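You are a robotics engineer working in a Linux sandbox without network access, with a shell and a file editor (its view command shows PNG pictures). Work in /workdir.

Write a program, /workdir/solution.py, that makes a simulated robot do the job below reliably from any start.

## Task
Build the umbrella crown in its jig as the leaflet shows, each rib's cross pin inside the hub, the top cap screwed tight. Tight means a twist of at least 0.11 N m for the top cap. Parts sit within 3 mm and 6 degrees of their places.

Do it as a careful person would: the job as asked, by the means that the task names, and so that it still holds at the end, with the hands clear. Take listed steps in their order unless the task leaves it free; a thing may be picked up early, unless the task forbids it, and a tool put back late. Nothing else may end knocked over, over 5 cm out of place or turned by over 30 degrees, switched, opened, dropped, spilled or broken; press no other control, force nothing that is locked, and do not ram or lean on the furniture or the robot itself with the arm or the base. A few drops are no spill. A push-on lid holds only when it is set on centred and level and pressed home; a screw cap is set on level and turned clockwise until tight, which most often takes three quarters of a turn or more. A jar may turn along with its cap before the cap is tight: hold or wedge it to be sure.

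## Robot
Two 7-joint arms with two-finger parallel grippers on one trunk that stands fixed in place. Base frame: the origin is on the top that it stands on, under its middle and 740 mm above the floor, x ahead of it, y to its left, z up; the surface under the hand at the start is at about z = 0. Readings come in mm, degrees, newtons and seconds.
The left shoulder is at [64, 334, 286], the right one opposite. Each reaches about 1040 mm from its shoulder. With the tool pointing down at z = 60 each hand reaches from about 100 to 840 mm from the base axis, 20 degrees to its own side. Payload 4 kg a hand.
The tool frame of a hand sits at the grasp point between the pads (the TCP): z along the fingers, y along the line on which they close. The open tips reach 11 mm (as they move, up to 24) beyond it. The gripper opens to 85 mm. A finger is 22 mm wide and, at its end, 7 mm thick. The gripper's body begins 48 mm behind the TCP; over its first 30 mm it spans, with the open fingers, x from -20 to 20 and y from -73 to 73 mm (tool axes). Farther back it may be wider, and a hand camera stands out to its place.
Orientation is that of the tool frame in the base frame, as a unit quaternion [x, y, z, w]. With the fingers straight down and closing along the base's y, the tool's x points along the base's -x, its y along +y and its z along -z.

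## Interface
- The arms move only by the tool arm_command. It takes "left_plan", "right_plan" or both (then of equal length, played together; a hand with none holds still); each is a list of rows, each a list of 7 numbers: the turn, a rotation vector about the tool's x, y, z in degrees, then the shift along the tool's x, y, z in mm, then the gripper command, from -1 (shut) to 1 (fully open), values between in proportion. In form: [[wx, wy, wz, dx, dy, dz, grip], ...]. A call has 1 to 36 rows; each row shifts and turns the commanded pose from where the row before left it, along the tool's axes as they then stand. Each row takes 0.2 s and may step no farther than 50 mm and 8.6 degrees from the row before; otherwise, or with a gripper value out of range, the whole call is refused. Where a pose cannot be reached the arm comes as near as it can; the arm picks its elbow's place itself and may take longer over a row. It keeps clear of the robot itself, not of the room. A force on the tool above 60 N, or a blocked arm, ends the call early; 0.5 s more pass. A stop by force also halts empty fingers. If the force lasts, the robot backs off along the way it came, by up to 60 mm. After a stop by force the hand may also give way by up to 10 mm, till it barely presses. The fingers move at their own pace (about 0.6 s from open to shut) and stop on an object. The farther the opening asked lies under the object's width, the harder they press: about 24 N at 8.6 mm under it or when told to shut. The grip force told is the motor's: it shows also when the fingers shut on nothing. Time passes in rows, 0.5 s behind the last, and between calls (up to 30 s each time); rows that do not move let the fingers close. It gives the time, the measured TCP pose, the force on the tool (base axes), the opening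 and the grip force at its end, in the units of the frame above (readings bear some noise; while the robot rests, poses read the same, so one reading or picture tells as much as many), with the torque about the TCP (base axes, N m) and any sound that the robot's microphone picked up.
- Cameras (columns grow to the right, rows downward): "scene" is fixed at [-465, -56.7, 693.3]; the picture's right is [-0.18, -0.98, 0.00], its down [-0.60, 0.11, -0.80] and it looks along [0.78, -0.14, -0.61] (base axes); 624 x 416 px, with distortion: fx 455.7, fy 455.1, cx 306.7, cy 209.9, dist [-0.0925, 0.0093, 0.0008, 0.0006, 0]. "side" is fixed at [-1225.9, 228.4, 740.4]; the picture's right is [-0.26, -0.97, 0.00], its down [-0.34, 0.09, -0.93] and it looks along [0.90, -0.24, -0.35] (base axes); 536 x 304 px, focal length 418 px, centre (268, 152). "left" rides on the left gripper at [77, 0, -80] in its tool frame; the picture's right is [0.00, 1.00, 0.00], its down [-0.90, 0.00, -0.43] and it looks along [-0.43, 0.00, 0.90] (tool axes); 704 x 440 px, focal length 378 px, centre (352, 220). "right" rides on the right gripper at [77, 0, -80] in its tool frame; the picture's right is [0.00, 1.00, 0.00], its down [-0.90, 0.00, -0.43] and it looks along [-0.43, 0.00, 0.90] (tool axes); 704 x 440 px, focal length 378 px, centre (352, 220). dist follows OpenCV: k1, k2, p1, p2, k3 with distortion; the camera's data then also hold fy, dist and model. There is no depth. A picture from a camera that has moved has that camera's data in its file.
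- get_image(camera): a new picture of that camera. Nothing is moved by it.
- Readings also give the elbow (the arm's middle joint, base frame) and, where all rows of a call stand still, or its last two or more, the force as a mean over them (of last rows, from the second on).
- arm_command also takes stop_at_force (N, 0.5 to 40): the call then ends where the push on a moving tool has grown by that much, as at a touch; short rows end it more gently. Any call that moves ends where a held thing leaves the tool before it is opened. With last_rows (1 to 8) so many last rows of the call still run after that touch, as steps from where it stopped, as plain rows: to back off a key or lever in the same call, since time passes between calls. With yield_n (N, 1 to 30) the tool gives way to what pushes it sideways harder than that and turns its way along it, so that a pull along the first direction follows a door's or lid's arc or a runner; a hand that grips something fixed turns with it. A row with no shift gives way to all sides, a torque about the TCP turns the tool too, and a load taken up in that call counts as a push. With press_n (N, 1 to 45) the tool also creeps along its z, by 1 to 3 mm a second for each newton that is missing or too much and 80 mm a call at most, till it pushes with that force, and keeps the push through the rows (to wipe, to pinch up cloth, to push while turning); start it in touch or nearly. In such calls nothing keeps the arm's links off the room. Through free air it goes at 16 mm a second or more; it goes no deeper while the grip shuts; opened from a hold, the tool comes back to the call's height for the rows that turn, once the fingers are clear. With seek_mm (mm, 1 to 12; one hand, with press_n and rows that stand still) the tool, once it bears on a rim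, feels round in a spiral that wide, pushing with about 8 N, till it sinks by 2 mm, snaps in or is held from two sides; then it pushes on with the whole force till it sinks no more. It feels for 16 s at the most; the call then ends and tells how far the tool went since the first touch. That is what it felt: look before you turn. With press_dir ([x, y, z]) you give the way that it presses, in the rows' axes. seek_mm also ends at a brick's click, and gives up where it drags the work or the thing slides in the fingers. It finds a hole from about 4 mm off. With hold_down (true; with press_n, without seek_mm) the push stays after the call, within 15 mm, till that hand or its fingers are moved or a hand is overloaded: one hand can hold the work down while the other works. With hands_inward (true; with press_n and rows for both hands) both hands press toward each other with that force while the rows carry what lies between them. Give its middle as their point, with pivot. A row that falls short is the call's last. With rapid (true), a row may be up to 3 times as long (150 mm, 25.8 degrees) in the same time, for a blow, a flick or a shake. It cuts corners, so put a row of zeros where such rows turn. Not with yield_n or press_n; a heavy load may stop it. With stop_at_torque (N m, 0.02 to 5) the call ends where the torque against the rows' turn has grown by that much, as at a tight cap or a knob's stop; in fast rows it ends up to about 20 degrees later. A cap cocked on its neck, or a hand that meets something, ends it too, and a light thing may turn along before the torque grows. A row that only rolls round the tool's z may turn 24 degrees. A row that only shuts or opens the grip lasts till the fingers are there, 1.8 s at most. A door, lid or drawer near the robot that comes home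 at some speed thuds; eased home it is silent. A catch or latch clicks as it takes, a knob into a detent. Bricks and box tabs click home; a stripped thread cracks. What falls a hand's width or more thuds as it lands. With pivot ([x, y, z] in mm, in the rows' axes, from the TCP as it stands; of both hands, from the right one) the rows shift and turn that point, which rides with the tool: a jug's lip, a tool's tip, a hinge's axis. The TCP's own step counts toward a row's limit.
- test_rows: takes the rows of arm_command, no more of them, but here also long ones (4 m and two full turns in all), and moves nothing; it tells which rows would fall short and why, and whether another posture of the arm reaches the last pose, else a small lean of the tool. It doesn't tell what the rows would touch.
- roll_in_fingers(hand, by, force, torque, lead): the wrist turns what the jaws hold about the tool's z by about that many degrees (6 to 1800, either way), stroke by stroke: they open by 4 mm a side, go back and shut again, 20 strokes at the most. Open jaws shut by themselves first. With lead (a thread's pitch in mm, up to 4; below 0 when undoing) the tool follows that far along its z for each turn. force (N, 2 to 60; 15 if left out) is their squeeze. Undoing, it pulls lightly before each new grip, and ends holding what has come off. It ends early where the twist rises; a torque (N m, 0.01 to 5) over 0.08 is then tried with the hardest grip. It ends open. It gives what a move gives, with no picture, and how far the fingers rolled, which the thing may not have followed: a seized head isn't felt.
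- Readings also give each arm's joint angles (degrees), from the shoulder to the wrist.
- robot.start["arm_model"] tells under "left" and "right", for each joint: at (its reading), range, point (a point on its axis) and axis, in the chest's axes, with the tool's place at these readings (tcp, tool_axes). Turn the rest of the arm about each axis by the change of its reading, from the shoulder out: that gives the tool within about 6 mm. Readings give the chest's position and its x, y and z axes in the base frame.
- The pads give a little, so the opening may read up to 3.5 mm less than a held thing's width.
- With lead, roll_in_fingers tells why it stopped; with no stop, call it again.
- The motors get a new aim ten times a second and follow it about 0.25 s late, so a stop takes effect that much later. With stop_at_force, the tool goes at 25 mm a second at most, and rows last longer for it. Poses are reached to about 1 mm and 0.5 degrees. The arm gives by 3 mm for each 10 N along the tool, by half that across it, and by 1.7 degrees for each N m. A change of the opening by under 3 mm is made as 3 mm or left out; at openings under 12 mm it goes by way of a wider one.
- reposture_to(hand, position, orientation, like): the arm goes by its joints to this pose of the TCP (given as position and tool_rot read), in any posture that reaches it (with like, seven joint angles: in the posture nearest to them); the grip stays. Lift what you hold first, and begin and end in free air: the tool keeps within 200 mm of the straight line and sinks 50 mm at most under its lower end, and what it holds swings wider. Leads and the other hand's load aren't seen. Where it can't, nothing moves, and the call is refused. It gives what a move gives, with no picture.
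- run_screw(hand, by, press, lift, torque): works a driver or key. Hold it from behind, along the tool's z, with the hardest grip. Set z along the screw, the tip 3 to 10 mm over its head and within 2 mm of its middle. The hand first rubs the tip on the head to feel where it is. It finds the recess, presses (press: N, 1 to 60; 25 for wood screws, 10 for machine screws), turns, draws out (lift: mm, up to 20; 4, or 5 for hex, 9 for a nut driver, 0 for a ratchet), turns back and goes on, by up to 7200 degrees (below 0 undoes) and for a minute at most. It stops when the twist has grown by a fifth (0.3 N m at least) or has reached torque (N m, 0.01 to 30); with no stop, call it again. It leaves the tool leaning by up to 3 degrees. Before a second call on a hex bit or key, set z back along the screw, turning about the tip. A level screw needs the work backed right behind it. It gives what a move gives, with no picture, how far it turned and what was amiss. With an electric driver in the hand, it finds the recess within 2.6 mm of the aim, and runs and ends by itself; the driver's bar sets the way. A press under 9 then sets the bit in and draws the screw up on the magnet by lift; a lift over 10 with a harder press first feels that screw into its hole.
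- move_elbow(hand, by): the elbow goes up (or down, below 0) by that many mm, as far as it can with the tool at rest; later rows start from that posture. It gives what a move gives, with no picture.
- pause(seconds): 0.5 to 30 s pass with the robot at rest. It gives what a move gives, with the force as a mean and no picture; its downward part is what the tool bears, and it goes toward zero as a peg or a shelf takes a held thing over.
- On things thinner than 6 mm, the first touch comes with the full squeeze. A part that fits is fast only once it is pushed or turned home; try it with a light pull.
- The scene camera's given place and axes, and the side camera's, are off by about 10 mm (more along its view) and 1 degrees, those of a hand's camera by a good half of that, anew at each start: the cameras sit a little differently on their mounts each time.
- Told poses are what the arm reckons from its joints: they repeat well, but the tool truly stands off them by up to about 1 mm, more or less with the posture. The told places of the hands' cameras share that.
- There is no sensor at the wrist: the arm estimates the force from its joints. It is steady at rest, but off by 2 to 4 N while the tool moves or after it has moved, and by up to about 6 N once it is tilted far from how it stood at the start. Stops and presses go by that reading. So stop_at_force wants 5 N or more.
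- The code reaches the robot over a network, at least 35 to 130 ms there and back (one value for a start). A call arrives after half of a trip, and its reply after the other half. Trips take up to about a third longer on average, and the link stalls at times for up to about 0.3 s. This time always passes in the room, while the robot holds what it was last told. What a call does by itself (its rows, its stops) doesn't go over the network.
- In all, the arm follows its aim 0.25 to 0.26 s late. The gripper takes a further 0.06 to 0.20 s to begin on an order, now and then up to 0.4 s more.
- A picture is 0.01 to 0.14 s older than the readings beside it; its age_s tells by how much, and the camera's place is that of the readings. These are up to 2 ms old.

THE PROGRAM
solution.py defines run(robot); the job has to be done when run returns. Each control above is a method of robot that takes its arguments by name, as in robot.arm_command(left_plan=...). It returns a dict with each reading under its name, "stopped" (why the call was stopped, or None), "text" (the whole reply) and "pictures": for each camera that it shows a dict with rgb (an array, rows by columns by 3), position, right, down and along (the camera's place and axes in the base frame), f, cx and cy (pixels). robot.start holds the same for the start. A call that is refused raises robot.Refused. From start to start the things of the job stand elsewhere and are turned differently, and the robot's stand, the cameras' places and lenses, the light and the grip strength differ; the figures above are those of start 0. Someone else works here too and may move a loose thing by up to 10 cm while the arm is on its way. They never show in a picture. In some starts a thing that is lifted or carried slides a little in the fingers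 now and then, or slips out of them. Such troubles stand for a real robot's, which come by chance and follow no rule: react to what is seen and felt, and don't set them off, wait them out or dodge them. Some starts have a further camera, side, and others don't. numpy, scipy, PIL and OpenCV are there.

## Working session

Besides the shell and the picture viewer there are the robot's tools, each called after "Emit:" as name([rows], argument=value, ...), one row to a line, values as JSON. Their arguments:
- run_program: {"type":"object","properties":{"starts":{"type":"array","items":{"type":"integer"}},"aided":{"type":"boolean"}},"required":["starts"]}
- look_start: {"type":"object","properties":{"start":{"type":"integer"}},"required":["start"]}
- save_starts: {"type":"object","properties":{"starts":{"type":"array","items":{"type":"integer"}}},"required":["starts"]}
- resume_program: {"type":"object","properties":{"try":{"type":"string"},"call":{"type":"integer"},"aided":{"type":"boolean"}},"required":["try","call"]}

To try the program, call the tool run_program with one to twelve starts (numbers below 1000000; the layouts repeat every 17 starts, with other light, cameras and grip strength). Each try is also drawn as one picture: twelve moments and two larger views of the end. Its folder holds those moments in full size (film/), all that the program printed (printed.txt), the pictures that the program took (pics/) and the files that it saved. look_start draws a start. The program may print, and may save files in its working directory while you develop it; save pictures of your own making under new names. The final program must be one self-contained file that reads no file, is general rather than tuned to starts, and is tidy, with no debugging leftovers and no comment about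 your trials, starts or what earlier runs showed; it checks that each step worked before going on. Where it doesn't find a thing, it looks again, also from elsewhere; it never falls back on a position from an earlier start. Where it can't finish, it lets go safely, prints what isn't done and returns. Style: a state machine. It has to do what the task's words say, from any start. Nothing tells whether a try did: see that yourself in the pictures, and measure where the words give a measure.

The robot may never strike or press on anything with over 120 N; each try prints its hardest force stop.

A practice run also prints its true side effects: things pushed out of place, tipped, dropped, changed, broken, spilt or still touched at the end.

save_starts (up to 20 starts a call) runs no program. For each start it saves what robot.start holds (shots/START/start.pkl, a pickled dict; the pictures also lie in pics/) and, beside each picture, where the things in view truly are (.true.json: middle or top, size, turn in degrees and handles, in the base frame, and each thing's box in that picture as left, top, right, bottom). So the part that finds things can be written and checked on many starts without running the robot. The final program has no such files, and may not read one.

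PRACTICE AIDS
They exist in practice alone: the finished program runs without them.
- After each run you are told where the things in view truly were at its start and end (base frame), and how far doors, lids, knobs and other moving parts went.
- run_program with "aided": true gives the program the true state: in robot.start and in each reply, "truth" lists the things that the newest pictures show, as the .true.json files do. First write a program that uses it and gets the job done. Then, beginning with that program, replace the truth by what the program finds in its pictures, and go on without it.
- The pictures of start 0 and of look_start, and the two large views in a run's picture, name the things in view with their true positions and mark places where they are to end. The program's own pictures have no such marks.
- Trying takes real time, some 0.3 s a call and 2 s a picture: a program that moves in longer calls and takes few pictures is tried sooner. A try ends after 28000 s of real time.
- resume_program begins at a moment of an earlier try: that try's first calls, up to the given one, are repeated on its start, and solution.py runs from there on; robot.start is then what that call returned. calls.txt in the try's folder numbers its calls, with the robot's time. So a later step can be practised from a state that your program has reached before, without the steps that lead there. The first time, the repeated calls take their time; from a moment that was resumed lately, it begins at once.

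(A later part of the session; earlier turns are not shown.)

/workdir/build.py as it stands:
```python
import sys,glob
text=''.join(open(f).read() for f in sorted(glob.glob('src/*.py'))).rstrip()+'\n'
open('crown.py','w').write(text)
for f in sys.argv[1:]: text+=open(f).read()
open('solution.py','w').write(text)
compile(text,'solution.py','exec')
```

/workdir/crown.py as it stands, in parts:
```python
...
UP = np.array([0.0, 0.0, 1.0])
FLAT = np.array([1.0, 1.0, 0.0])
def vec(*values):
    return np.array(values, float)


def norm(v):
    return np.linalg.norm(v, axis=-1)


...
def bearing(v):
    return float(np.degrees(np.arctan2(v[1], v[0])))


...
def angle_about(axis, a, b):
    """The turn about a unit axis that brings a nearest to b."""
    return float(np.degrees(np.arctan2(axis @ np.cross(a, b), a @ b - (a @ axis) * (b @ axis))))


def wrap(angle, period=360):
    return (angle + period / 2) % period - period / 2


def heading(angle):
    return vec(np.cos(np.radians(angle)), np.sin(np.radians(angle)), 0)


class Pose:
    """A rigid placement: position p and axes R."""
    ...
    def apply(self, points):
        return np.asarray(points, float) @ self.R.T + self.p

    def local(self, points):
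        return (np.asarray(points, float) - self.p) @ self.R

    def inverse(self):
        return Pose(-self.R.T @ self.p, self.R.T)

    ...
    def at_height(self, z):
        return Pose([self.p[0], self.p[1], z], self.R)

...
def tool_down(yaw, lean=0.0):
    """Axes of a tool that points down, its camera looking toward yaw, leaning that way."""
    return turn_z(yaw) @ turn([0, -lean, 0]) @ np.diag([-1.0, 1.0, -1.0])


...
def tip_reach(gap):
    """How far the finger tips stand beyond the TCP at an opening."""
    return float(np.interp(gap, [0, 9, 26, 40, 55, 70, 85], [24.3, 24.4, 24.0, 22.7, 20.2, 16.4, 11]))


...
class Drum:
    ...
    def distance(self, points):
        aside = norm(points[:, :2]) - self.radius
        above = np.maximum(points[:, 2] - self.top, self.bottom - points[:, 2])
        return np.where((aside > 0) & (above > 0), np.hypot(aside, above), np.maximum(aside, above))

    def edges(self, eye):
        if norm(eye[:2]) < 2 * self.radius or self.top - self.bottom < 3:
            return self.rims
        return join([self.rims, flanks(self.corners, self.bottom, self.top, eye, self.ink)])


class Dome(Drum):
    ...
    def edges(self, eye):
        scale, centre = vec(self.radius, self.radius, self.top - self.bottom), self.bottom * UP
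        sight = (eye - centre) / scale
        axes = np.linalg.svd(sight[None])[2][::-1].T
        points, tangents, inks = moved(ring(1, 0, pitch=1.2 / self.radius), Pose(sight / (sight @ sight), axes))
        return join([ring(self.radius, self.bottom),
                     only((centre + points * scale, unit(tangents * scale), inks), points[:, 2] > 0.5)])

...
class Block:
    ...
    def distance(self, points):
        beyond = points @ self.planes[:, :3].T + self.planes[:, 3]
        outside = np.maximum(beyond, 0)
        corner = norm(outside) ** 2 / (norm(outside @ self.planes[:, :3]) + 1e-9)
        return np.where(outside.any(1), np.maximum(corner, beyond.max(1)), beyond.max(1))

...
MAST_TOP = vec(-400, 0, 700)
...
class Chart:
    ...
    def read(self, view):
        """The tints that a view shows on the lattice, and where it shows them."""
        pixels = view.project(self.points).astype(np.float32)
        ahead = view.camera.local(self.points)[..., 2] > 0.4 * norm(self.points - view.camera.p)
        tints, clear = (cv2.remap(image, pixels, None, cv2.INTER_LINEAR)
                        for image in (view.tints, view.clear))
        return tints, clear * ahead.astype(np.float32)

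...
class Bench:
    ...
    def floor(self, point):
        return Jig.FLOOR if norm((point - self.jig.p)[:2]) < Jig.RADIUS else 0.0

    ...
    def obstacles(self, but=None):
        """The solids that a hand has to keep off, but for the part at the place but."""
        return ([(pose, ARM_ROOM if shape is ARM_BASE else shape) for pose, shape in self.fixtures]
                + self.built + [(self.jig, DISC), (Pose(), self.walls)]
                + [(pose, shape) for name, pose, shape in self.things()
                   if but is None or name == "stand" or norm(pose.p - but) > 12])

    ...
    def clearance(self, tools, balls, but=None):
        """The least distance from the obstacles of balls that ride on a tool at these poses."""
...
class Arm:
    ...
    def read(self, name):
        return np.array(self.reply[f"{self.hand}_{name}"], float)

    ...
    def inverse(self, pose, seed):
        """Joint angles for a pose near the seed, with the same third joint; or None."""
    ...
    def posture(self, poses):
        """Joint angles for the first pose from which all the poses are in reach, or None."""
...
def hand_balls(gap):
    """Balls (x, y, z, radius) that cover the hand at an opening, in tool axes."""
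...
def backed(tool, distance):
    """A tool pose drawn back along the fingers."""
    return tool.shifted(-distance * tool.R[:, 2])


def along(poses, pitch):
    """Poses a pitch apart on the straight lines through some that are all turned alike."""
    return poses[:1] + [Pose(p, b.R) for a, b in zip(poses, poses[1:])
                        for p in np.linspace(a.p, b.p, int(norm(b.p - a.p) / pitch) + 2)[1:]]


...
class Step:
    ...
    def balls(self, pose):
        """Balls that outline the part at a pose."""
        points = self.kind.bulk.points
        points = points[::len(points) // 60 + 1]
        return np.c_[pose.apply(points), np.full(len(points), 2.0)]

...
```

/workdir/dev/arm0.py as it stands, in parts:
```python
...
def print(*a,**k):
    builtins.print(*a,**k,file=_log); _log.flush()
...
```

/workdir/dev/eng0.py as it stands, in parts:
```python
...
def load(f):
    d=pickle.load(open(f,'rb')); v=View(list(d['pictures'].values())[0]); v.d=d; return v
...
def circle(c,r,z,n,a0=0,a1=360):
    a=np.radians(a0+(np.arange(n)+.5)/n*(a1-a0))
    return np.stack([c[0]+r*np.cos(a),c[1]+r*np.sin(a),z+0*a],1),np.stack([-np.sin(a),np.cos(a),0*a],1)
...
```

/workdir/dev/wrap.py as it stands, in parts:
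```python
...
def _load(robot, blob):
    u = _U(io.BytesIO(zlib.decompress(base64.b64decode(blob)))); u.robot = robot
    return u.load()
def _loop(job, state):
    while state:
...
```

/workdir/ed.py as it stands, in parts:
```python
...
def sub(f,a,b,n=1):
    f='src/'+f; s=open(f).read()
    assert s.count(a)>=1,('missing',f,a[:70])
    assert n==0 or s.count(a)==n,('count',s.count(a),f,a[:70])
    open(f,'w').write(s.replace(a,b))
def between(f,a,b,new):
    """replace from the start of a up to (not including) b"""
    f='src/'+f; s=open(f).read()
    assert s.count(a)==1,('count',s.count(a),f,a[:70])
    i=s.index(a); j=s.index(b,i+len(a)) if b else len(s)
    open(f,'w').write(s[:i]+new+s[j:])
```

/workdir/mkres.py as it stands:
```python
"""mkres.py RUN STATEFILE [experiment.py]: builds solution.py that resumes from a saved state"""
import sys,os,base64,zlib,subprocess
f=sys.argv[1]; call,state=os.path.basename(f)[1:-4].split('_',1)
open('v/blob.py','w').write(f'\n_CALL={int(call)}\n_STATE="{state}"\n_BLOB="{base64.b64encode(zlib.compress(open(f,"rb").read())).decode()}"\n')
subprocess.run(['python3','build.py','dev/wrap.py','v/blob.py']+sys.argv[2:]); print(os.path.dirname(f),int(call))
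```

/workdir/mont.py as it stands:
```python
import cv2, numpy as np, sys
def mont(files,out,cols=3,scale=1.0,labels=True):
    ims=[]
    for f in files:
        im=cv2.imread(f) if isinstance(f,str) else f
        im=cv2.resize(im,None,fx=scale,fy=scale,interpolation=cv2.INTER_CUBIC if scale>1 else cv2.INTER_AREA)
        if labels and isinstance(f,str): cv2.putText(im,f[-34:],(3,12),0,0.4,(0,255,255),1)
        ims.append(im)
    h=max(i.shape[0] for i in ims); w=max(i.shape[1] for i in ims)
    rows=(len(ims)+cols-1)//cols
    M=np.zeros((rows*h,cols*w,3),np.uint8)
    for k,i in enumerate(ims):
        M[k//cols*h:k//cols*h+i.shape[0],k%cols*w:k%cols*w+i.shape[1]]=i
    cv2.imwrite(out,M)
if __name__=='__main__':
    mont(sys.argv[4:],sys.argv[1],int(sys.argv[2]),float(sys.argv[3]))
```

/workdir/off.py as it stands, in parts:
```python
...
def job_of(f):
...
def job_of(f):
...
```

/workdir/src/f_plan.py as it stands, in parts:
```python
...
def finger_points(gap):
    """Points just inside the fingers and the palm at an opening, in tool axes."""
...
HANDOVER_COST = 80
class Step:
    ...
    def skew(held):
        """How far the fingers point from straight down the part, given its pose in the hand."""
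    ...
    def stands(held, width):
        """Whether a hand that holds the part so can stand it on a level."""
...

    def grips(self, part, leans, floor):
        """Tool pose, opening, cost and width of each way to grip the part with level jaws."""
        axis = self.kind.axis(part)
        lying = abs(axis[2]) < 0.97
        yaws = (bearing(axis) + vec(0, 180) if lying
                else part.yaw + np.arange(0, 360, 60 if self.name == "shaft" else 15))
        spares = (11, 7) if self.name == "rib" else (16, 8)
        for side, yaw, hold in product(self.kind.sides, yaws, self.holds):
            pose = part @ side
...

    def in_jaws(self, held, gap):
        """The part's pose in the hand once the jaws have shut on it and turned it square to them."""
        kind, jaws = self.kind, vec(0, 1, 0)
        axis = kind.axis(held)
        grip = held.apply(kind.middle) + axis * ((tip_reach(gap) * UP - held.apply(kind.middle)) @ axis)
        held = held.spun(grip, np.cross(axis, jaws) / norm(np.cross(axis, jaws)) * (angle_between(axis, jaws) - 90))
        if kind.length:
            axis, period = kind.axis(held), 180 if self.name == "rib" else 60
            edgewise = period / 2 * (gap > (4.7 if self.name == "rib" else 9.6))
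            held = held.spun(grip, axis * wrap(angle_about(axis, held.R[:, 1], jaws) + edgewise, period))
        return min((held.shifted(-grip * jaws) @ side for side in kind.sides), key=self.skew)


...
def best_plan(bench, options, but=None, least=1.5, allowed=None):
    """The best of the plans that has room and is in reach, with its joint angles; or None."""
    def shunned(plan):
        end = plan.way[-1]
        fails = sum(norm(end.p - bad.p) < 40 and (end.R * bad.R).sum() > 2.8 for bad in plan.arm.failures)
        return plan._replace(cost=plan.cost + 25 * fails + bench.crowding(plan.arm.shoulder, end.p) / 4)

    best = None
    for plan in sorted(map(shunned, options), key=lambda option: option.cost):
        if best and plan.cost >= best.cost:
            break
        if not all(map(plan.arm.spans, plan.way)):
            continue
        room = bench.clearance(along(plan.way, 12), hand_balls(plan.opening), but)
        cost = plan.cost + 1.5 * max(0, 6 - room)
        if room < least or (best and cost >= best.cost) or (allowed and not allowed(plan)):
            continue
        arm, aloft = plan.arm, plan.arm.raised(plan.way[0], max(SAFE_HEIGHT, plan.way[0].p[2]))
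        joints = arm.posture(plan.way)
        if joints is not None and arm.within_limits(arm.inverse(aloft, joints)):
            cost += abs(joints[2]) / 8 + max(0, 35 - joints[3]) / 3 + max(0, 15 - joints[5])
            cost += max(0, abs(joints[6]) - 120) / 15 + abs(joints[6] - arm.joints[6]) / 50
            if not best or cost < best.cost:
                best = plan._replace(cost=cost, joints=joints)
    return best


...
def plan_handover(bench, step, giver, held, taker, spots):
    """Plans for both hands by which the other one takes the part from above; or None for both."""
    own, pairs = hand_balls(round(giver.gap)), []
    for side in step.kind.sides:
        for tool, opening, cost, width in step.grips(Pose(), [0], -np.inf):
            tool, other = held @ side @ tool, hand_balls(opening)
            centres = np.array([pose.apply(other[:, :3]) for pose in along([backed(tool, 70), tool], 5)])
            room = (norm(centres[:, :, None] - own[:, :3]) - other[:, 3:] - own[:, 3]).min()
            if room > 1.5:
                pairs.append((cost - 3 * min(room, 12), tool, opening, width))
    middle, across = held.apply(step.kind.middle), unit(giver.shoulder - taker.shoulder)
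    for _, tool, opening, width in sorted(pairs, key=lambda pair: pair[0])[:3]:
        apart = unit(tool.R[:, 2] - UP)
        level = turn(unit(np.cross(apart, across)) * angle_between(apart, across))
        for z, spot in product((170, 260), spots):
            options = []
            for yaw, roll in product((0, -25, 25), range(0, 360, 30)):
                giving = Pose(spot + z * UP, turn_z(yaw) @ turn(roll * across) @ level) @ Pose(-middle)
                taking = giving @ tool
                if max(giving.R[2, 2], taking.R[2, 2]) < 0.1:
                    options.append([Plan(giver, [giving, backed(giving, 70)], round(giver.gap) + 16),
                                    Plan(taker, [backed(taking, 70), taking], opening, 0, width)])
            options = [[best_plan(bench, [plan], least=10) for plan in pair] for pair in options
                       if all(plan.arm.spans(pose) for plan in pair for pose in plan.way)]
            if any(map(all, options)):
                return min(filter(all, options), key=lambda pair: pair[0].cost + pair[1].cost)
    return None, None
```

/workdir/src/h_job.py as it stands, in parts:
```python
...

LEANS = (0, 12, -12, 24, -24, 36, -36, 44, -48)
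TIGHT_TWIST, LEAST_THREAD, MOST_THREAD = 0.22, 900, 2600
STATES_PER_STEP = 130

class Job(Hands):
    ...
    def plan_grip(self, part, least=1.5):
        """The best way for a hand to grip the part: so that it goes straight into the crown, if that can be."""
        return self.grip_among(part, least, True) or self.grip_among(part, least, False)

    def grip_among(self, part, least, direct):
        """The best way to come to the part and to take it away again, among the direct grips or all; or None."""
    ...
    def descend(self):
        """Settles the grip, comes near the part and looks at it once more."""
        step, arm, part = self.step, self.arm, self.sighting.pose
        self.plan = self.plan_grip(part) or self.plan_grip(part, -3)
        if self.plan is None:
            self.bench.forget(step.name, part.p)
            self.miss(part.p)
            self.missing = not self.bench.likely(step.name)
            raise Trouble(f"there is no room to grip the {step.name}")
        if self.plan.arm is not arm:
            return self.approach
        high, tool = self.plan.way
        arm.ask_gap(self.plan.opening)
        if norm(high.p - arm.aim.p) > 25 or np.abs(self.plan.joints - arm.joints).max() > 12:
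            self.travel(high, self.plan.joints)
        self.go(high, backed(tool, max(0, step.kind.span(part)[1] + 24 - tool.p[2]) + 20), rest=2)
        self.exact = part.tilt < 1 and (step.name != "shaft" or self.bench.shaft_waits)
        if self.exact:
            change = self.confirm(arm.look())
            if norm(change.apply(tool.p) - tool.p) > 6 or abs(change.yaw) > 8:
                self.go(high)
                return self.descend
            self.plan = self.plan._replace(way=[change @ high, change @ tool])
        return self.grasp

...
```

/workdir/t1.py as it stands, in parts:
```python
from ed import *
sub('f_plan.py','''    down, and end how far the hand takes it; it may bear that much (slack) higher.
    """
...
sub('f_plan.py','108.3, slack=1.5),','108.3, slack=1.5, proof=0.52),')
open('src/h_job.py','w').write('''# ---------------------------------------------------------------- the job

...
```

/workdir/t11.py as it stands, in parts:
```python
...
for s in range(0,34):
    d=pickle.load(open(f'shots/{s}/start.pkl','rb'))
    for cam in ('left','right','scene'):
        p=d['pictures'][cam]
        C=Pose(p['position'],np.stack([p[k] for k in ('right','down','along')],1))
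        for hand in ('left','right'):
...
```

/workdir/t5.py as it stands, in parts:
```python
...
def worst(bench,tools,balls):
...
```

View /workdir/v/a.png

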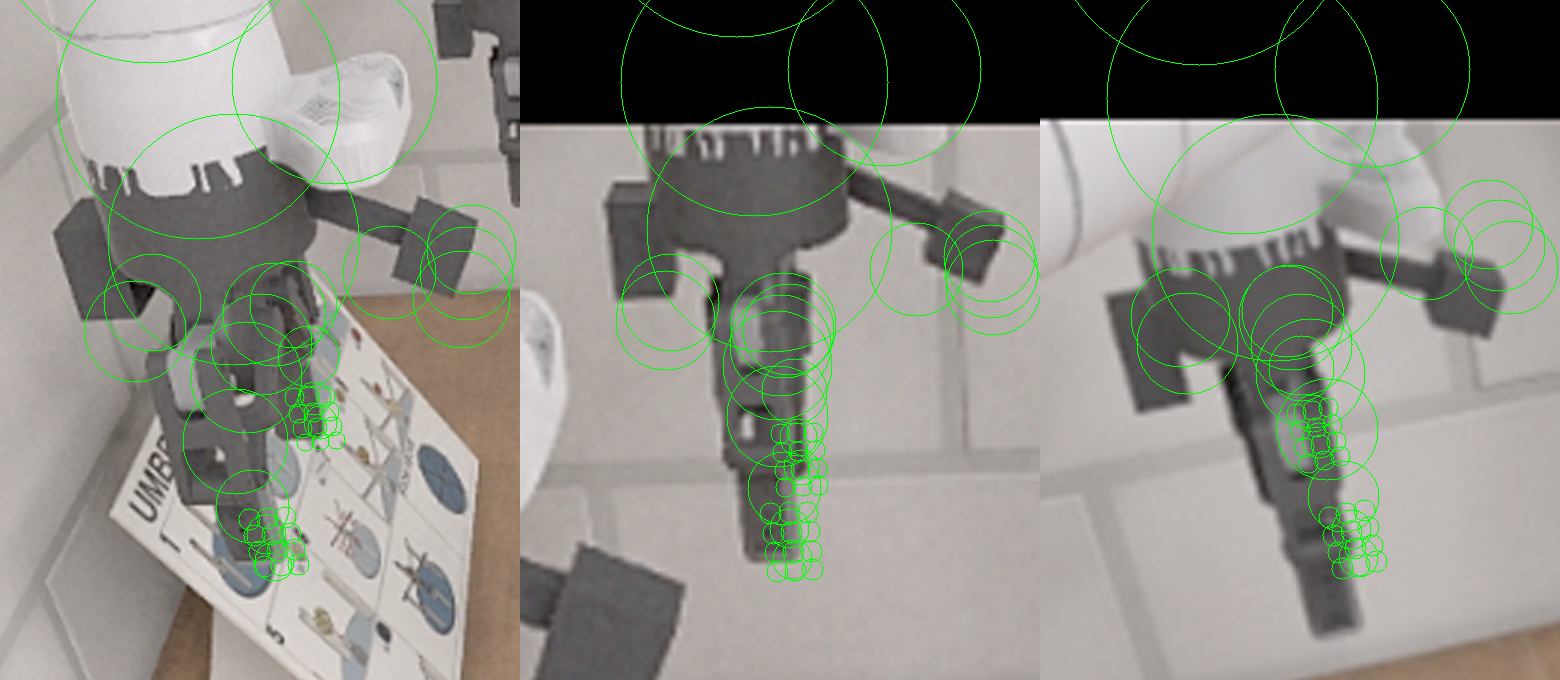

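```bash
cd /workdir && grep -h "PROBE" runs/*/log.txt | grep "\[0. 0.\]\|\[ *0\. *0\.\]" | cut -c1-160 | head -26; cat > t6.py <<'EOF'
from off import *
import time
j=job_of('runs/027_start351/s0343_descend.pkl')
step,bench=j.step,j.bench
part=j.sighting.pose
print([a.shoulder for a in j.arms])
names={id(v):k for k,v in vars(crown).items() if isinstance(v,(Shape,Drum))}
obs=[o for o in bench.obstacles(part.p)]
def rooms(tools,balls):
    c=np.concatenate([t.apply(balls[:,:3]) for t in tools]); r=np.tile(balls[:,3],len(tools))
    d=np.array([(s.distance(p.local(c))-r).reshape(len(tools),-1).min(1) for p,s in obs])
    return d.min(0),d.argmin(0)
for lean in [0,4,-4,8,-8,12,-12,18,-18,24,-24,30,-30,36,-36,42,-42]:
    tools=[];par=[]
    for yaw in range(0,360,4):
      for low in (0.7,2,3):
        for behind in (2,4,6,8,11,14,17,20):
          for side in (0,):
            if low+behind*np.tan(np.radians(abs(lean)))>3.6: continue
            R=tool_down(yaw,lean); anchor=part.apply([0,0,3])
            corner=(anchor-np.copysign(behind,lean)*heading(yaw))*FLAT; corner[2]=low
            t=Pose(corner-R@vec(np.copysign(11,lean),0,tip_reach(21.6)),R)
            tools.append(t); par.append((yaw,lean,low,behind))
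    d,k=rooms(tools,hand_balls(21.6+6))
    out=[]
    for i in np.argsort(-d)[:12]:
      for kind,way in (('axis',[backed(tools[i],(184-tools[i].p[2])/max(.85,-tools[i].R[2,2])),tools[i]]),('up',[tools[i].at_height(184),tools[i]])):
        dd,kk=rooms(along(way,12),hand_balls(21.6+6))
        arms=[(a.hand[0],q.round()) for a in j.arms for q in [a.posture(way)] if q is not None]
        if arms: out.append((round(dd.min(),1),par[i],kind,names.get(id(obs[kk[dd.argmin()]][1]),'w'),arms[0]))
    print(lean,d.max().round(1),max(out,default=None,key=lambda o:o[0]))
EOF
python3 t6.py
```

```text
PROBE right [0. 0.] 0 30 0.0 0 108.0 24 the arm would meet the robot's body
PROBE right [0. 0.] 0 130 0.0 0 83.0 29 the arm would meet the robot's body
PROBE right [0. 0.] 0 230 0.0 0 57.0 34 the arm would meet the robot's body
PROBE right [0. 0.] 0 330 0.0 0 None every row is in reach
PROBE right [0. 0.] 0 30 -90.0 0 111.0 23 the arm would meet the robot's body
PROBE right [0. 0.] 0 130 -90.0 0 76.0 30 the arm would meet the robot's body
PROBE right [0. 0.] 0 230 -90.0 0 51.0 35 the arm would meet the robot's body
PROBE right [0. 0.] 0 330 -90.0 0 None every row is in reach
PROBE right [0. 0.] 0 30 -180.0 0 69.0 31 the arm would meet the robot's body
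PROBE right [0. 0.] 0 130 -180.0 0 44.0 36 the arm would meet the robot's body
PROBE right [0. 0.] 0 230 -180.0 0 None every row is in reach
PROBE right [0. 0.] 0 330 -180.0 0 None every row is in reach
PROBE right [0. 0.] 60 30 0.0 0 112.0 23 the arm would meet the robot's body
PROBE right [0. 0.] 60 130 0.0 0 89.0 27 the arm would meet the robot's body
PROBE right [0. 0.] 60 230 0.0 0 45.0 36 the arm would meet the robot's body
PROBE right [0. 0.] 60 330 0.0 0 None every row is in reach
PROBE right [0. 0.] 60 30 -90.0 0 111.0 23 the arm would meet the robot's body
PROBE right [0. 0.] 60 130 -90.0 0 85.0 28 the arm would meet the robot's body
PROBE right [0. 0.] 60 230 -90.0 0 46.0 36 the arm would meet the robot's body
PROBE right [0. 0.] 60 330 -90.0 0 None every row is in reach
PROBE right [0. 0.] 60 30 -180.0 0 71.0 31 the arm would meet the robot's body
PROBE right [0. 0.] 60 130 -180.0 0 56.0 34 the arm would meet the robot's body
PROBE right [0. 0.] 60 230 -180.0 0 None every row is in reach
PROBE right [0. 0.] 60 330 -180.0 0 None every row is in reach
[array([  60. , -330.2,  285.8]), array([ 60. , 329.8, 285.8])]
0 -7.0 (-7.0, (224, 0, 3, 2), 'axis', 'RIB_BULK', ('r', array([ 85.,  36.,   0.,  80.,  -0.,  65., -41.])))
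4 -6.8 (-6.8, (68, 4, 2, 14), 'axis', 'RIB_BULK', ('r', array([ 86.,  32.,   0.,  86.,   1.,  58., 162.])))
-4 -2.0 (-2.0, (212, -4, 2, 20), 'axis', 'DISC', ('r', array([ 88.,  33.,   0.,  84.,   4.,  60., -58.])))
8 -5.7 (-5.7, (56, 8, 3, 4), 'axis', 'DISC', ('r', array([ 88.,  30.,   0.,  90.,   5.,  53., 145.])))
-8 -0.3 (-0.3, (208, -8, 0.7, 20), 'axis', 'DISC', ('r', array([ 92.,  32.,   0.,  87.,   8.,  58., -68.])))
12 -6.8 (-6.8, (64, 12, 3, 2), 'axis', 'RIB_BULK', ('r', array([ 88.,  27.,   0.,  97.,   7.,  45., 151.])))
-12 -0.9 (-2.5, (188, -12, 0.7, 11), 'up', 'ARM_ROOM', ('r', array([ 92.,  35.,   0.,  82.,  13.,  62., -90.])))
18 -4.3 (-4.3, (32, 18, 0.7, 8), 'axis', 'RIB_BULK', ('r', array([99., 28.,  0., 96., 22., 51., 99.])))
-18 -1.8 (-2.8, (192, -18, 2, 4), 'axis', 'DISC', ('r', array([100.,  34.,   0.,  85.,  21.,  62., -98.])))
24 -2.2 (-2.4, (4, 24, 0.7, 6), 'axis', 'DISC', ('r', array([106.,  39.,   0.,  79.,  25.,  69.,  67.])))
-24 -0.0 (-1.3, (184, -24, 2, 2), 'axis', 'DISC', ('r', array([ 105.,   38.,    0.,   80.,   25.,   69., -112.])))
30 0.2 (0.1, (0, 30, 2, 2), 'axis', 'ARM_ROOM', ('r', array([110.,  43.,   0.,  74.,  29.,  76.,  60.])))
-30 0.2 (0.1, (180, -30, 2, 2), 'axis', 'ARM_ROOM', ('r', array([ 110.,   43.,    0.,   74.,   29.,   76., -120.])))
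36 0.9 (0.9, (4, 36, 2, 2), 'axis', 'DISC', ('r', array([115.,  45.,   0.,  76.,  34.,  77.,  56.])))
-36 0.9 (0.9, (184, -36, 2, 2), 'axis', 'DISC', ('r', array([ 115.,   45.,    0.,   75.,   34.,   77., -124.])))
42 1.5 (1.5, (4, 42, 0.7, 2), 'axis', 'DISC', ('r', array([119.,  49.,   0.,  73.,  38.,  81.,  51.])))
-42 1.5 (1.5, (184, -42, 0.7, 2), 'axis', 'DISC', ('r', array([ 119.,   49.,    0.,   73.,   38.,   81., -129.])))
```

```bash
cd /workdir && cat > e1.py <<'EOF'
from ed import *
between('f_plan.py','    def grips(self','    def in_jaws(','''    def grips(self, part, leans, floor, tight=False):
        """Tool pose, opening, cost and width of each way to grip the part with level jaws.

        For a tight place there are more of them, with a narrow opening and nearer to the pads' edges.
        """
        axis = self.kind.axis(part)
        lying = abs(axis[2]) < 0.97
        yaws = (bearing(axis) + vec(0, 180) if lying
                else part.yaw + np.arange(0, 360, 60 if self.name == "shaft" else 5 if tight else 15))
        spares = (6,) if tight else (11, 7) if self.name == "rib" else (16, 8)
        for side, yaw, hold in product(self.kind.sides, yaws, self.holds):
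            pose = part @ side
            square = angle_about(heading(yaw + 90), pose.R[:, 2], UP)
            bites = (6.5, 3) if lying and part.tilt > 3 else hold.bites
            angles = {*leans, square} if len(leans) > 1 and abs(square) < 50 else leans
            for lean, bite, edge in product(angles, bites, (0, 1.5)[:1 + tight]):
                R, anchor = tool_down(yaw, lean), pose.apply(hold.place)
                behind = np.clip((0.3 * bite + edge) / np.tan(np.radians(max(abs(lean), 1))), 2, 18 if edge else 11)
                corner = (anchor - np.copysign(behind, lean) * heading(yaw)) * FLAT
                corner[2] = max(anchor[2] - bite, floor + 0.7)
                tool = Pose(corner - R @ vec(np.copysign(11, lean), 0, tip_reach(hold.width)), R)
                held = tool.inverse() @ pose
                if self.skew(held) > 91 and len(self.kind.sides) > 1:
                    continue
                if self.kind.shape.distance(held.local(finger_points(hold.width))).min() < 0:
                    continue
                cost = abs(lean) / 6 + 5 * (bite != bites[0]) + 3 * edge
                if self.skew(held) < (40 if self.name == "shaft" else 5):
                    cost += hold.cost
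                elif self.name != "shaft" and self.stands(held, hold.width):
                    cost += hold.cost + 12 + self.skew(held) / 8
                else:
                    cost += HANDOVER_COST + 20 - hold.cost + abs(lean) / 6
                for spare in spares:
                    yield tool, hold.width + spare, cost + 6 * (spare != spares[0]), hold.width

''')
sub('f_plan.py','cost = plan.cost + 1.5 * max(0, 6 - room)','cost = plan.cost + 1.5 * max(0, 6 - room) + 5 * max(0, 1.5 - room)')
sub('h_job.py','''        return self.grip_among(part, least, True) or self.grip_among(part, least, False)''','''        return (least > 0 and self.grip_among(part, least, True)) or self.grip_among(part, least, False)''')
sub('h_job.py','''        options = []
        for tool, opening, cost, width in step.grips(part, (0,) if direct or threaded else LEANS, bench.floor(part.p)):
''','''        leans, options = (0,) if direct or threaded else LEANS if least > 0 else FINE_LEANS, []
        for tool, opening, cost, width in step.grips(part, leans, bench.floor(part.p), least < 0):
            if least < 0 and bench.clearance([tool], hand_balls(opening), part.p) < least:
                continue
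''')
sub('h_job.py','''LEANS = (0, 12, -12, 24, -24, 36, -36, 44, -48)
''','''LEANS = (0, 12, -12, 24, -24, 36, -36, 44, -48)
FINE_LEANS = [side * lean for lean in (0.1, 4, 8, 12, 18, 24, 30, 36, 42, 48) for side in (1, -1)]
''')
sub('h_job.py','self.plan_grip(part) or self.plan_grip(part, -3)','self.plan_grip(part) or self.plan_grip(part, max(-8, -3 - self.troubles))')
EOF
python3 e1.py; python3 build.py dev/wrap.py; cat > t10.py <<'EOF'
from t5 import *
import time
j=job_of('runs/027_start351/s0343_descend.pkl')
for k in range(4):
    t=time.time(); p=j.plan_grip(j.sighting.pose,-3); print(time.time()-t, worst(j.bench,along(p.way,12),hand_balls(p.opening)), j.bench.clearance(along(p.way,12),hand_balls(p.opening),j.sighting.pose.p)); p.arm.failures.append(p.way[-1])
t=time.time(); p=j.plan_grip(j.sighting.pose,-8); print(time.time()-t)
EOF
python3 t10.py; ls runs/027_start351/*.pkl | grep -v "/v" | sed -n '95,115p'; grep -n "STEP washer" -A3 runs/027_start351/log.txt | head -5
```

```text
PLAN False ('right', array([ 99.21, 201.36,  25.2 ]), 6, 48, 27.6, 49, array([123.,  53.,   0.,  72.,  41.,  84.,  47.]))
4.875319004058838 (2.2, 'WASHER', array([112., 203.]), array([  7., -17.,  19.,   4.]), array([111., 185.,   7.]), '16/17') 2.474958432831854
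PLAN False ('left', array([ 99.36, 200.27,  25.2 ]), 11, 48, 27.6, 50, array([148.,  34.,   0., 119.,  16.,  74.,  10.]))
4.597595930099487 (1.2, 'DISC', array([230., 155.]), array([  0., -17.,  19.,   4.]), array([117., 186.,  12.]), '16/17') 1.2082051272957282
PLAN False ('left', array([ 99.36, 200.27,  25.2 ]), -169, 48, 27.6, 53, array([ 170.,   36.,   30.,  120.,    6.,   71., -153.]))
4.72719931602478 (1.2, 'DISC', array([230., 155.]), array([ 0., 17., 19.,  4.]), array([117., 186.,  12.]), '16/17') 1.2082051272957282
PLAN False ('right', array([ 99.21, 201.36,  25.2 ]), -174, 48, 27.6, 54, array([ 123.,   53.,    0.,   72.,   41.,   84., -133.]))
5.702506065368652 (2.2, 'WASHER', array([112., 203.]), array([-7., 17., 19.,  4.]), array([111., 185.,   7.]), '16/17') 2.474958432831853
PLAN False ('right', array([104.21, 198.16,  25.71]), -149, 4, 27.6, 63, array([ 88.,  34.,   0.,  84.,   4.,  61., -59.]))
6.372567176818848
runs/027_start351/s0256_descend.pkl
runs/027_start351/s0258_grasp.pkl
runs/027_start351/s0262_carry.pkl
runs/027_start351/s0262_route.pkl
runs/027_start351/s0266_seat.pkl
runs/027_start351/s0269_release.pkl
runs/027_start351/s0272_advance.pkl
runs/027_start351/s0272_approach.pkl
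runs/027_start351/s0272_choose.pkl
runs/027_start351/s0275_descend.pkl
runs/027_start351/s0277_grasp.pkl
runs/027_start351/s0281_carry.pkl
runs/027_start351/s0281_route.pkl
runs/027_start351/s0285_seat.pkl
runs/027_start351/s0288_release.pkl
runs/027_start351/s0291_advance.pkl
runs/027_start351/s0291_approach.pkl
runs/027_start351/s0291_choose.pkl
runs/027_start351/s0294_descend.pkl
runs/027_start351/s0296_grasp.pkl
runs/027_start351/s0300_carry.pkl
590:STEP washer 0
591-PLAN True None
592-PLAN False None
593-PLAN True None
--
```

```bash
cd /workdir && python3 - <<'EOF'
s=open('dev/wrap.py').read()
s=s.replace('''    return u.load()
''','''    j = u.load()
    if j.bench is not None and not hasattr(j.bench, "shoulders"):
        j.bench.shoulders = np.array([a.shoulder for a in j.arms]); w = j.bench.walls
        w.sides = w.sides[w.sides[:, :2] @ MAST_TOP[:2] + w.sides[:, 2] < 0]
    return j
''')
open('dev/wrap.py','w').write(s)
EOF
sed -n 585,590p runs/027_start351/log.txt | cut -c1-100; python3 mkres.py runs/027_start351/s0329_choose.pkl; ls runs/027_start351/s032*
```

```text
   . l t553.7 aim [230.33 155.59 175.  ] y105 t0 err [-0.13  0.81 -0.4 ] F[ 0.5 -0.3 -0.3] g27.9 q[ 
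   [v078] left [230.2 156.4 174.6]
CHECK plate [0.4  0.13 0.  ] 0.0 0.79 219
   > advance call 310
   > choose call 310
STEP washer 0
runs/027_start351/s0326_approach.pkl
runs/027_start351/s0326_choose.pklTraceback (most recent call last):
  File "/workdir/mkres.py", line 4, in <module>
    open('v/blob.py','w').write(f'\n_CALL={int(call)}\n_STATE="{state}"\n_BLOB="{base64.b64encode(zlib.compress(open(f,"rb").read())).decode()}"\n')
                                                                                                                ~~~~^^^^^^^^
FileNotFoundError: [Errno 2] No such file or directory: 'runs/027_start351/s0329_choose.pkl'
```

```bash
cd /workdir && python3 mkres.py runs/027_start351/s0310_choose.pkl
```

```text
runs/027_start351 310
```

Emit:
resume_program(try="runs/027_start351", call=310)

```text
start 351: the program ran to its end; ended at 901 s after 106 calls; force stops 0; side effects: none; picture: runs/029_start351/film.png
truly, at the start (base frame, mm): umbrella shaft middle [284.0, 324.0, 65.0], turned -111.0 degrees; black runner middle [180.0, 267.0, 16.0], turned -141.0 degrees; buffer spring middle [162.0, 462.0, 10.0], turned -23.0 degrees; slotted hub middle [238.0, 18.0, 10.0], turned 33.0 degrees; brass lock plate middle [347.0, 251.0, 5.0], turned -30.0 degrees; red washer middle [112.0, 202.0, 3.0], turned -53.0 degrees; umbrella rib middle [207.0, -66.0, 15.0], turned -26.0 degrees; umbrella rib middle [193.0, -93.0, 15.0], turned -28.0 degrees; umbrella rib middle [180.0, -119.0, 15.0], turned -27.0 degrees; umbrella rib middle [166.0, -146.0, 15.0], turned -25.0 degrees; umbrella rib middle [153.0, -173.0, 15.0], turned -27.0 degrees; umbrella rib middle [139.0, -200.0, 15.0], turned -28.0 degrees; top cap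 middle [370.0, 472.0, 9.0], turned 161.0 degrees; crown leaflet middle [520.0, 128.0, 133.0], turned -91.0 degrees; shaft stand middle [284.0, 324.0, 13.0], turned -111.0 degrees; rib rest middle [170.0, -131.0, 6.0], turned -117.0 degrees
truly, at the end (base frame, mm): umbrella shaft middle [230.0, 155.0, 71.0], turned -97.0 degrees; black runner middle [230.0, 155.0, 50.0], turned 173.0 degrees; buffer spring middle [230.0, 155.0, 76.0], turned -76.0 degrees; slotted hub middle [230.0, 155.0, 98.0], turned 26.0 degrees; brass lock plate middle [230.0, 155.0, 113.0], turned -34.0 degrees; umbrella rib middle [285.0, 186.0, 106.0], turned 31.0 degrees; umbrella rib middle [229.0, 92.0, 106.0], turned -89.0 degrees; umbrella rib middle [231.0, 218.0, 106.0], turned 91.0 degrees; umbrella rib middle [176.0, 187.0, 106.0], turned 151.0 degrees; umbrella rib middle [175.0, 124.0, 106.0], turned -149.0 degrees; umbrella rib middle [284.0, 123.0, 106.0], turned -29.0 degrees; top cap middle [230.0, 155.0, 132.0], turned 90.0 degrees; shaft stand middle [284.0, 324.0, 13.0], turned -111.0 degrees; crown leaflet middle [520.0, 128.0, 133.0], turned -91.0 degrees; rib rest middle [170.0, -131.0, 6.0], turned -117.0 degrees
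The crown is built.
```

```bash
cd /workdir && sed 's/array//g' runs/029_start351/log.txt | cut -c1-170 | awk '/STEP cap/{exit} 1'
```

```text
   > choose call 310
STEP washer 0
PLAN True None
PLAN False None
PLAN False ('left', ([ 98.05, 199.16,  25.2 ]), 10, 48, 27.6, 32, ([149.,  34.,   0., 119.,  16.,  74.,  10.]))
   > approach call 310
   . l t569.1 aim [230.33 155.59 360.  ] y105 t0 err [-0.23  0.51 -0.4 ] F[ 0.1 -0.4  0.9] g27.9 q[ 32 -10 -11 105  -2  84  33]  
   . l t574.8 aim [-38.68 175.05 360.  ] y10 t48 err [-0.12 -0.55 -0.2 ] F[-0.3 -0.6  0. ] g27.9 q[146  13  -4 101  17 111  20]  
   . l t577.2 aim [-38.68 175.05 150.21] y10 t48 err [-0.12  0.25 -0.51] F[-0.4 -1.6  0.9] g27.9 q[145  34  -5 119  18  75   7]  
   [v000] left [-38.8 175.3 149.7]
REFIND [([112.9, 202.6, 0.0], 0.0, 0.59)]
   > descend call 314
PLAN True None
PLAN False None
PLAN False ('left', ([100.5 , 200.43,  25.2 ]), 10, 48, 27.6, 40, ([149.,  33.,   0., 119.,  16.,  74.,  10.]))
   . l t587.2 aim [ 82.42 197.25  41.73] y10 t48 err [-0.22 -0.25 -0.33] F[0.4 0.5 0.1] g27.9 q[143  50   5 140  32  38  -3]  
   [v001] left [ 82.2 197.   41.4]
NEAR [ 1.93 -0.13  0.  ] 0 0.78
   > grasp call 316
   . l t588.3 aim [ 95.33 199.05  31.69] y10 t48 err [-0.13  0.45 -0.09] F[ 0.2 -0.6  0.1] g27.9 q[143  52   7 142  35  33  -5]  
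   . l t589.5 aim [102.42 200.3   25.2 ] y10 t48 err [-1.42  0.2  -0.  ] F[-4.  -0.1  0.8] g27.9 q[144  54   8 143  37  31  -6]  
   . l t590.7 aim [102.42 200.3   25.2 ] y10 t48 err [-0.62  0.2  -0.2 ] F[-2.6 -0.9  1.2] g22.0 q[144  54   8 143  37  30  -6]  
GRIP 22.0 [-0.62  0.2  -0.2 ]
   [v002] left [101.8 200.5  25. ]
   . l t593.0 aim [-34.3  176.19 150.21] y10 t48 err [-0.1  -0.09  0.39] F[-0.8 -0.3  1.1] g22.0 q[146  34  -4 119  18  74   8]  
   > route call 321
PLAN True ('left', ([120.05,   5.35,  25.  ]), 120, 0, 37.6, 1, ([ 79.,  12.,   0., 118.,  -0.,  50., -19.]))
SPOT (([122.28,  -7.59,  25.  ]), 48, ([80., 54.,  0., 78.,  0., 96.,  0.]), 0)
   > set_down call 321
WAY 45.731198180751115 True
   . l t599.0 aim [-34.3  176.19 385.  ] y10 t48 err [-0.4   0.31 -0.3 ] F[-0.4  1.6  0.2] g22.0 q[145  11  -5  99  18 115  21]  
   SWING REFUSED [145.  11.  -5.  99.  18. 115.  21.] [226.85 261.61 385.  ] [ 46.  11.  -4.  99.  17. 115.  21.] it found no way there; nothing moved
WAY 20.731198180751115 False
WAY 70.73119818075111 True
   SWING REFUSED [145.  11.  -5.  99.  18. 115.  21.] [181.44 196.61 385.  ] [ 71.  11.  -5.  99.  18. 115.  21.] it found no way there; nothing moved
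WAY -4.2688018192488855 False
WAY 95.73119818075111 False
TROUBLE there is no free way for the hand
   > recover call 324
   . l t607.3 aim [-34.3  176.19 385.  ] y10 t48 err [-0.2   0.01 -0.1 ] F[-0.7  2.   0.1] g22.0 q[145  11  -5  99  18 115  21]  
   > route call 325
PLAN True ('left', ([120.05,   5.35,  25.  ]), 60, 0, 37.6, 0, ([ 79.,  12.,   0., 118.,  -0.,  50.,  41.]))
SPOT (([128.45,  -4.74,  25.  ]), 48, ([ 67.,  52.,   0.,  83., -12.,  92., -12.]), 1)
   > set_down call 325
WAY 45.731198180751115 True
   SWING REFUSED [145.  11.  -5.  99.  18. 115.  21.] [226.35 260.41 385.  ] [ 46.  11.  -5.  99.  18. 115.  21.] it found no way there; nothing moved
WAY 20.731198180751115 True
   SWING REFUSED [145.  11.  -5.  99.  18. 115.  21.] [240.09 337.22 385.  ] [ 21.  11.  -5.  99.  18. 115.  21.] it found no way there; nothing moved
WAY 70.73119818075111 True
   SWING REFUSED [145.  11.  -5.  99.  18. 115.  21.] [181.44 196.61 385.  ] [ 71.  11.  -5.  99.  18. 115.  21.] it found no way there; nothing moved
WAY -4.2688018192488855 False
WAY 95.73119818075111 False
TROUBLE there is no free way for the hand
   > recover call 328
   . l t619.2 aim [-34.3  176.19 385.  ] y10 t48 err [-0.2   0.01 -0.1 ] F[-0.9  1.5  0.1] g22.0 q[145  11  -5  99  18 115  21]  
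   > route call 329
PLAN True ('left', ([120.05,   5.35,  25.  ]), 60, 0, 37.6, 0, ([ 79.,  12.,   0., 118.,  -0.,  50.,  41.]))
SPOT (([132.37,   0.81,  25.  ]), 48, ([ 55.,  47.,   0.,  95., -25.,  81., -20.]), 1)
   > set_down call 329
   SWING REFUSED [145.  11.  -5.  99.  18. 115.  21.] [132.37   0.81 360.  ] [ 55.  28.   0.  78. -27. 113. -36.] it found no way there; nothing moved
WAY 45.731198180751115 True
   SWING REFUSED [145.  11.  -5.  99.  18. 115.  21.] [226.35 260.41 385.  ] [ 46.  11.  -5.  99.  18. 115.  21.] it found no way there; nothing moved
WAY 20.731198180751115 True
   SWING REFUSED [145.  11.  -5.  99.  18. 115.  21.] [240.09 337.22 385.  ] [ 21.  11.  -5.  99.  18. 115.  21.] it found no way there; nothing moved
WAY 70.73119818075111 True
   SWING REFUSED [145.  11.  -5.  99.  18. 115.  21.] [181.44 196.61 385.  ] [ 71.  11.  -5.  99.  18. 115.  21.] it found no way there; nothing moved
WAY -4.2688018192488855 True
   SWING REFUSED [145.  11.  -5.  99.  18. 115.  21.] [220.08 412.63 385.  ] [ -4.  11.  -5.  99.  18. 115.  21.] it found no way there; nothing moved
WAY 95.73119818075111 False
TROUBLE there is no free way for the hand
   > recover call 334
   . l t630.6 aim [-34.3  176.19 385.  ] y10 t48 err [-0.2   0.01 -0.1 ] F[-0.8  1.8 -0.1] g22.0 q[145  11  -5  99  18 115  21]  
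   > route call 335
PLAN True ('left', ([120.05,   5.35,  25.  ]), 60, 0, 37.6, 0, ([ 79.,  12.,   0., 118.,  -0.,  50.,  41.]))
PLAN True ('left', ([-89.95,  95.35,  25.  ]), -30, 0, 37.6, 1, ([122.,  15.,   0., 132.,  -0.,  33.,  88.]))
SPOT (([-102.27,   99.9 ,   25.  ]), 48, ([158.,  40.,   0., 114.,  32.,  68.,  18.]), 0)
   > set_down call 335
   . l t635.1 aim [-102.27   99.9   160.  ] y-20 t48 err [-0.53  0.4  -0.2 ] F[-1.   0.7 -0.2] g22.0 q[156  35  -4 113  32  76  20]  
   . l t636.5 aim [-102.27   99.9   115.  ] y-20 t48 err [0.67 0.   0.3 ] F[-0.2  1.6 -0.7] g22.0 q[156  41  -3 114  34  69  16]  
   . l t637.9 aim [-102.27   99.9    37.  ] y-20 t48 err [-0.23 -0.4  -0.1 ] F[-1.   0.7 -1.3] g22.0 q[157  52  -2 114  37  60  10]  
   . l t639.5 aim [-102.27   99.9    16.  ] y-20 t48 err [-0.03  0.    9.  ] F[-1.8 -0.2  1. ] g22.0 q[157  53  -1 114  37  59   9] stopped in row 5 (left hand): the forc
DOWN [-0.03  0.   -0.  ] stopped in row 5 (left hand): the force on the tool changed by as much as was asked; the commanded pose now lies on the row's line, as far along 
   . l t640.9 aim [-102.27   99.9    25.  ] y-20 t48 err [0.07 0.   0.  ] F[-1.6 -0.3  0.4] g38.5 q[157  53  -1 114  37  59   9]  
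   . l t642.9 aim [-102.27   99.9   115.  ] y-20 t48 err [0.47 0.2  0.8 ] F[-0.5 -0.5  0.3] g38.5 q[155  40  -4 114  34  70  16]  
   > choose call 341
STEP washer 0
PLAN True ('left', ([-89.95,  95.35,  25.  ]), -30, 0, 37.6, 1, ([122.,  15.,   0., 132.,  -0.,  33.,  88.]))
   > approach call 341
   . l t645.2 aim [-102.27   99.9   335.  ] y-20 t48 err [ 0.37 -0.4   0.5 ] F[-1.   0.3  0.2] g38.5 q[154  18  -5 100  31 101  36]  
   . l t648.5 aim [-89.95  95.35 335.  ] y-30 t0 err [0.15 0.25 0.3 ] F[-2.6  0.3  0.8] g38.5 q[127  -4   4 105   0  79  87]  
   . l t650.9 aim [-89.95  95.35 119.9 ] y-30 t0 err [ 0.35  0.55 -0.1 ] F[0.  0.1 0. ] g38.5 q[122  15   0 132   0  33  87]  
   [v003] left [-89.6  95.9 119.8]
REFIND []
NEAR [-0.72  1.04  0.  ] 0 0.9
   > descend call 345
PLAN True ('left', ([-90.67,  96.39,  25.  ]), -30, 0, 37.6, 0, ([123.,  15.,   0., 132.,  -0.,  33.,  87.]))
   . l t653.0 aim [-90.67  96.39  49.9 ] y-30 t0 err [0.67 0.21 0.2 ] F[-0.8  0.8  0.5] g38.5 q[122  27  -1 137   2  16  85]  
   [v004] left [-90.   96.6  50.1]
NEAR [ 0.4  -0.22 -0.  ] 0 0.65
   > grasp call 347
   . l t654.0 aim [-90.27  96.17  34.9 ] y-30 t0 err [ 0.17 -0.27  0.4 ] F[-1.   0.7  0.8] g38.5 q[122  30   0 138   2  13  85]  
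   . l t655.2 aim [-90.27  96.17  25.  ] y-30 t0 err [0.37 0.33 0.2 ] F[-0.9  0.5  0.1] g38.5 q[122  32   0 138   3  10  85]  
   . l t656.4 aim [-90.27  96.17  25.  ] y-30 t0 err [0.27 0.33 0.3 ] F[-1.1  0.6  0.1] g21.6 q[122  32   0 138   3  10  85]  
GRIP 21.6 [0.27 0.33 0.3 ]
   [v005] left [-90.   96.5  25.3]
HELD [ 0.19  0.   25.3 ] [ 0.27  0.44 -0.  ] 0.62
   > route call 351
   > carry call 351
PLACE [230.39 154.91 142.6 ] 0 [ 88.  -1.   0. 139.   0.  42.  92.] 0
   . l t659.5 aim [-90.27  96.17 335.  ] y-30 t0 err [0.37 0.83 0.2 ] F[-1.3 -0.7  1.2] g21.6 q[119  -4  -3 105   0  79  88]  
   . l t661.9 aim [ 68.07 125.32 335.  ] y0 t0 err [-0.17 -0.32 -0.3 ] F[-1.1  0.1  1.4] g21.6 q[ 86 -15  -1 114   0  81  93]  
   . l t663.9 aim [ 68.07 125.32 163.3 ] y0 t0 err [0.13 0.38 0.6 ] F[-0.9  1.6  1.3] g21.6 q[ 84  -1  -3 139   0  42  92]  
   [v006] left [ 68.2 125.7 163.9]
INHAND 0
   > seat call 355
   . l t665.9 aim [230.39 154.91 163.3 ] y0 t0 err [ 0.01  0.69 -0.3 ] F[-2.5  0.7  0.5] g21.6 q[ 61   4  16 134  -2  42 136]  
   . l t666.7 aim [230.39 154.91 159.3 ] y0 t0 err [-0.09  0.49  0.4 ] F[-0.6  1.   0.9] g21.6 q[ 61   4  16 134  -2  41 137]  
   . l t668.5 aim [230.39 154.91 138.6 ] y0 t0 err [-0.09 -0.01  4.4 ] F[-0.4 -1.   0.7] g21.6 q[ 60   7  16 136  -3  37 138] stopped in row 5 (left hand): the force on t
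SEAT washer [-0.11 -0.12  0.4 ] stopped in row 5 (left hand): the force on the tool changed by as much as was asked; the commanded pose now lies on the row's line, as far
   > release call 358
   . l t669.7 aim [230.39 154.91 143.  ] y0 t0 err [-0.09 -0.01  0.  ] F[-0.6 -0.9  0.3] g32.3 q[ 60   7  16 136  -3  37 138]  
   . l t671.4 aim [230.39 154.91 175.  ] y0 t0 err [-0.19  0.29 -0.2 ] F[-0.1  0.2  1.3] g32.3 q[ 60   2  15 133  -1  45 136]  
   [v007] left [230.2 155.2 174.8]
CHECK washer [ 0.17 -0.74  0.  ] 0.0 0.7 104
   > advance call 361
   > choose call 361
```

```bash
cd /workdir && cat > t12.py <<'EOF'
from off import *
from mont import mont
ims=[]
for s in range(17):
    d=pickle.load(open(f'shots/{s}/start.pkl','rb'))
    print(s,{c:np.round(d['pictures'][c]['position']) for c in d['pictures'] if c in('scene','side')})
    for cam in ('side','scene'):
        if cam not in d['pictures']: continue
        p=d['pictures'][cam]
        C=Pose(p['position'],np.stack([p[k] for k in ('right','down','along')],1))
        if norm(C.p-MAST_TOP)<350 or len(ims)>=6 and s!=11: continue
        im=np.ascontiguousarray(p['rgb'][:,:,::-1])
        for X in np.linspace([0,0,100],[-400,0,700],13):
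            q=C.local(X); x=q[:2]/q[2]; r2=x@x; k1,k2=p.get('dist',[0,0])[:2]
            u=np.array([p['cx'],p['cy']])+p['f']*x*(1+k1*r2+k2*r2*r2)
            if q[2]>0 and r2<1: cv2.circle(im,tuple(np.int32(u)),2,(0,255,0),-1)
        cv2.putText(im,f'{s} {cam}',(5,15),0,0.5,(0,255,255))
        ims.append(cv2.resize(im,None,fx=520/im.shape[1],fy=520/im.shape[1]))
mont(ims,'v/a.png',3)
EOF
python3 t12.py
```

```text
0 {'scene': array([-465.,  -57.,  693.]), 'side': array([-1226.,   228.,   740.])}
1 {'scene': array([261., 855., 721.]), 'side': array([  14.,   43., 1069.])}
2 {'scene': array([-356.,   80.,  812.]), 'side': array([-913.,  212.,  386.])}
3 {'scene': array([-201., -306.,  843.]), 'side': array([-33., 921., 547.])}
4 {'scene': array([-142., -329.,  890.]), 'side': array([ 19., 960., 461.])}
5 {'scene': array([ -59., -371.,  910.]), 'side': array([278., 957., 432.])}
6 {'scene': array([ -74., -186.,  899.]), 'side': array([-343.,  814.,  326.])}
7 {'scene': array([-139., -292.,  867.]), 'side': array([278., 974., 412.])}
8 {'scene': array([-160., -192.,  922.]), 'side': array([  10., 1052.,  468.])}
9 {'scene': array([ 46., 936., 628.]), 'side': array([ -50.,  -45., 1032.])}
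10 {'scene': array([ 63., 861., 659.]), 'side': array([555., 958., 349.])}
11 {'scene': array([-259., -268.,  860.]), 'side': array([402., 930., 522.])}
12 {'scene': array([-156.,  475.,  822.]), 'side': array([-518.,  897.,  607.])}
13 {'scene': array([-187., -259.,  822.]), 'side': array([  2., 894., 458.])}
14 {'scene': array([-676., 1266., 1002.]), 'side': array([ 286., 1008.,  469.])}
15 {'scene': array([ -52., 1218.,  767.]), 'side': array([ 298., 1706.,  760.])}
16 {'scene': array([-503., 1163., 1300.]), 'side': array([-1012.,  1127.,   786.])}
```

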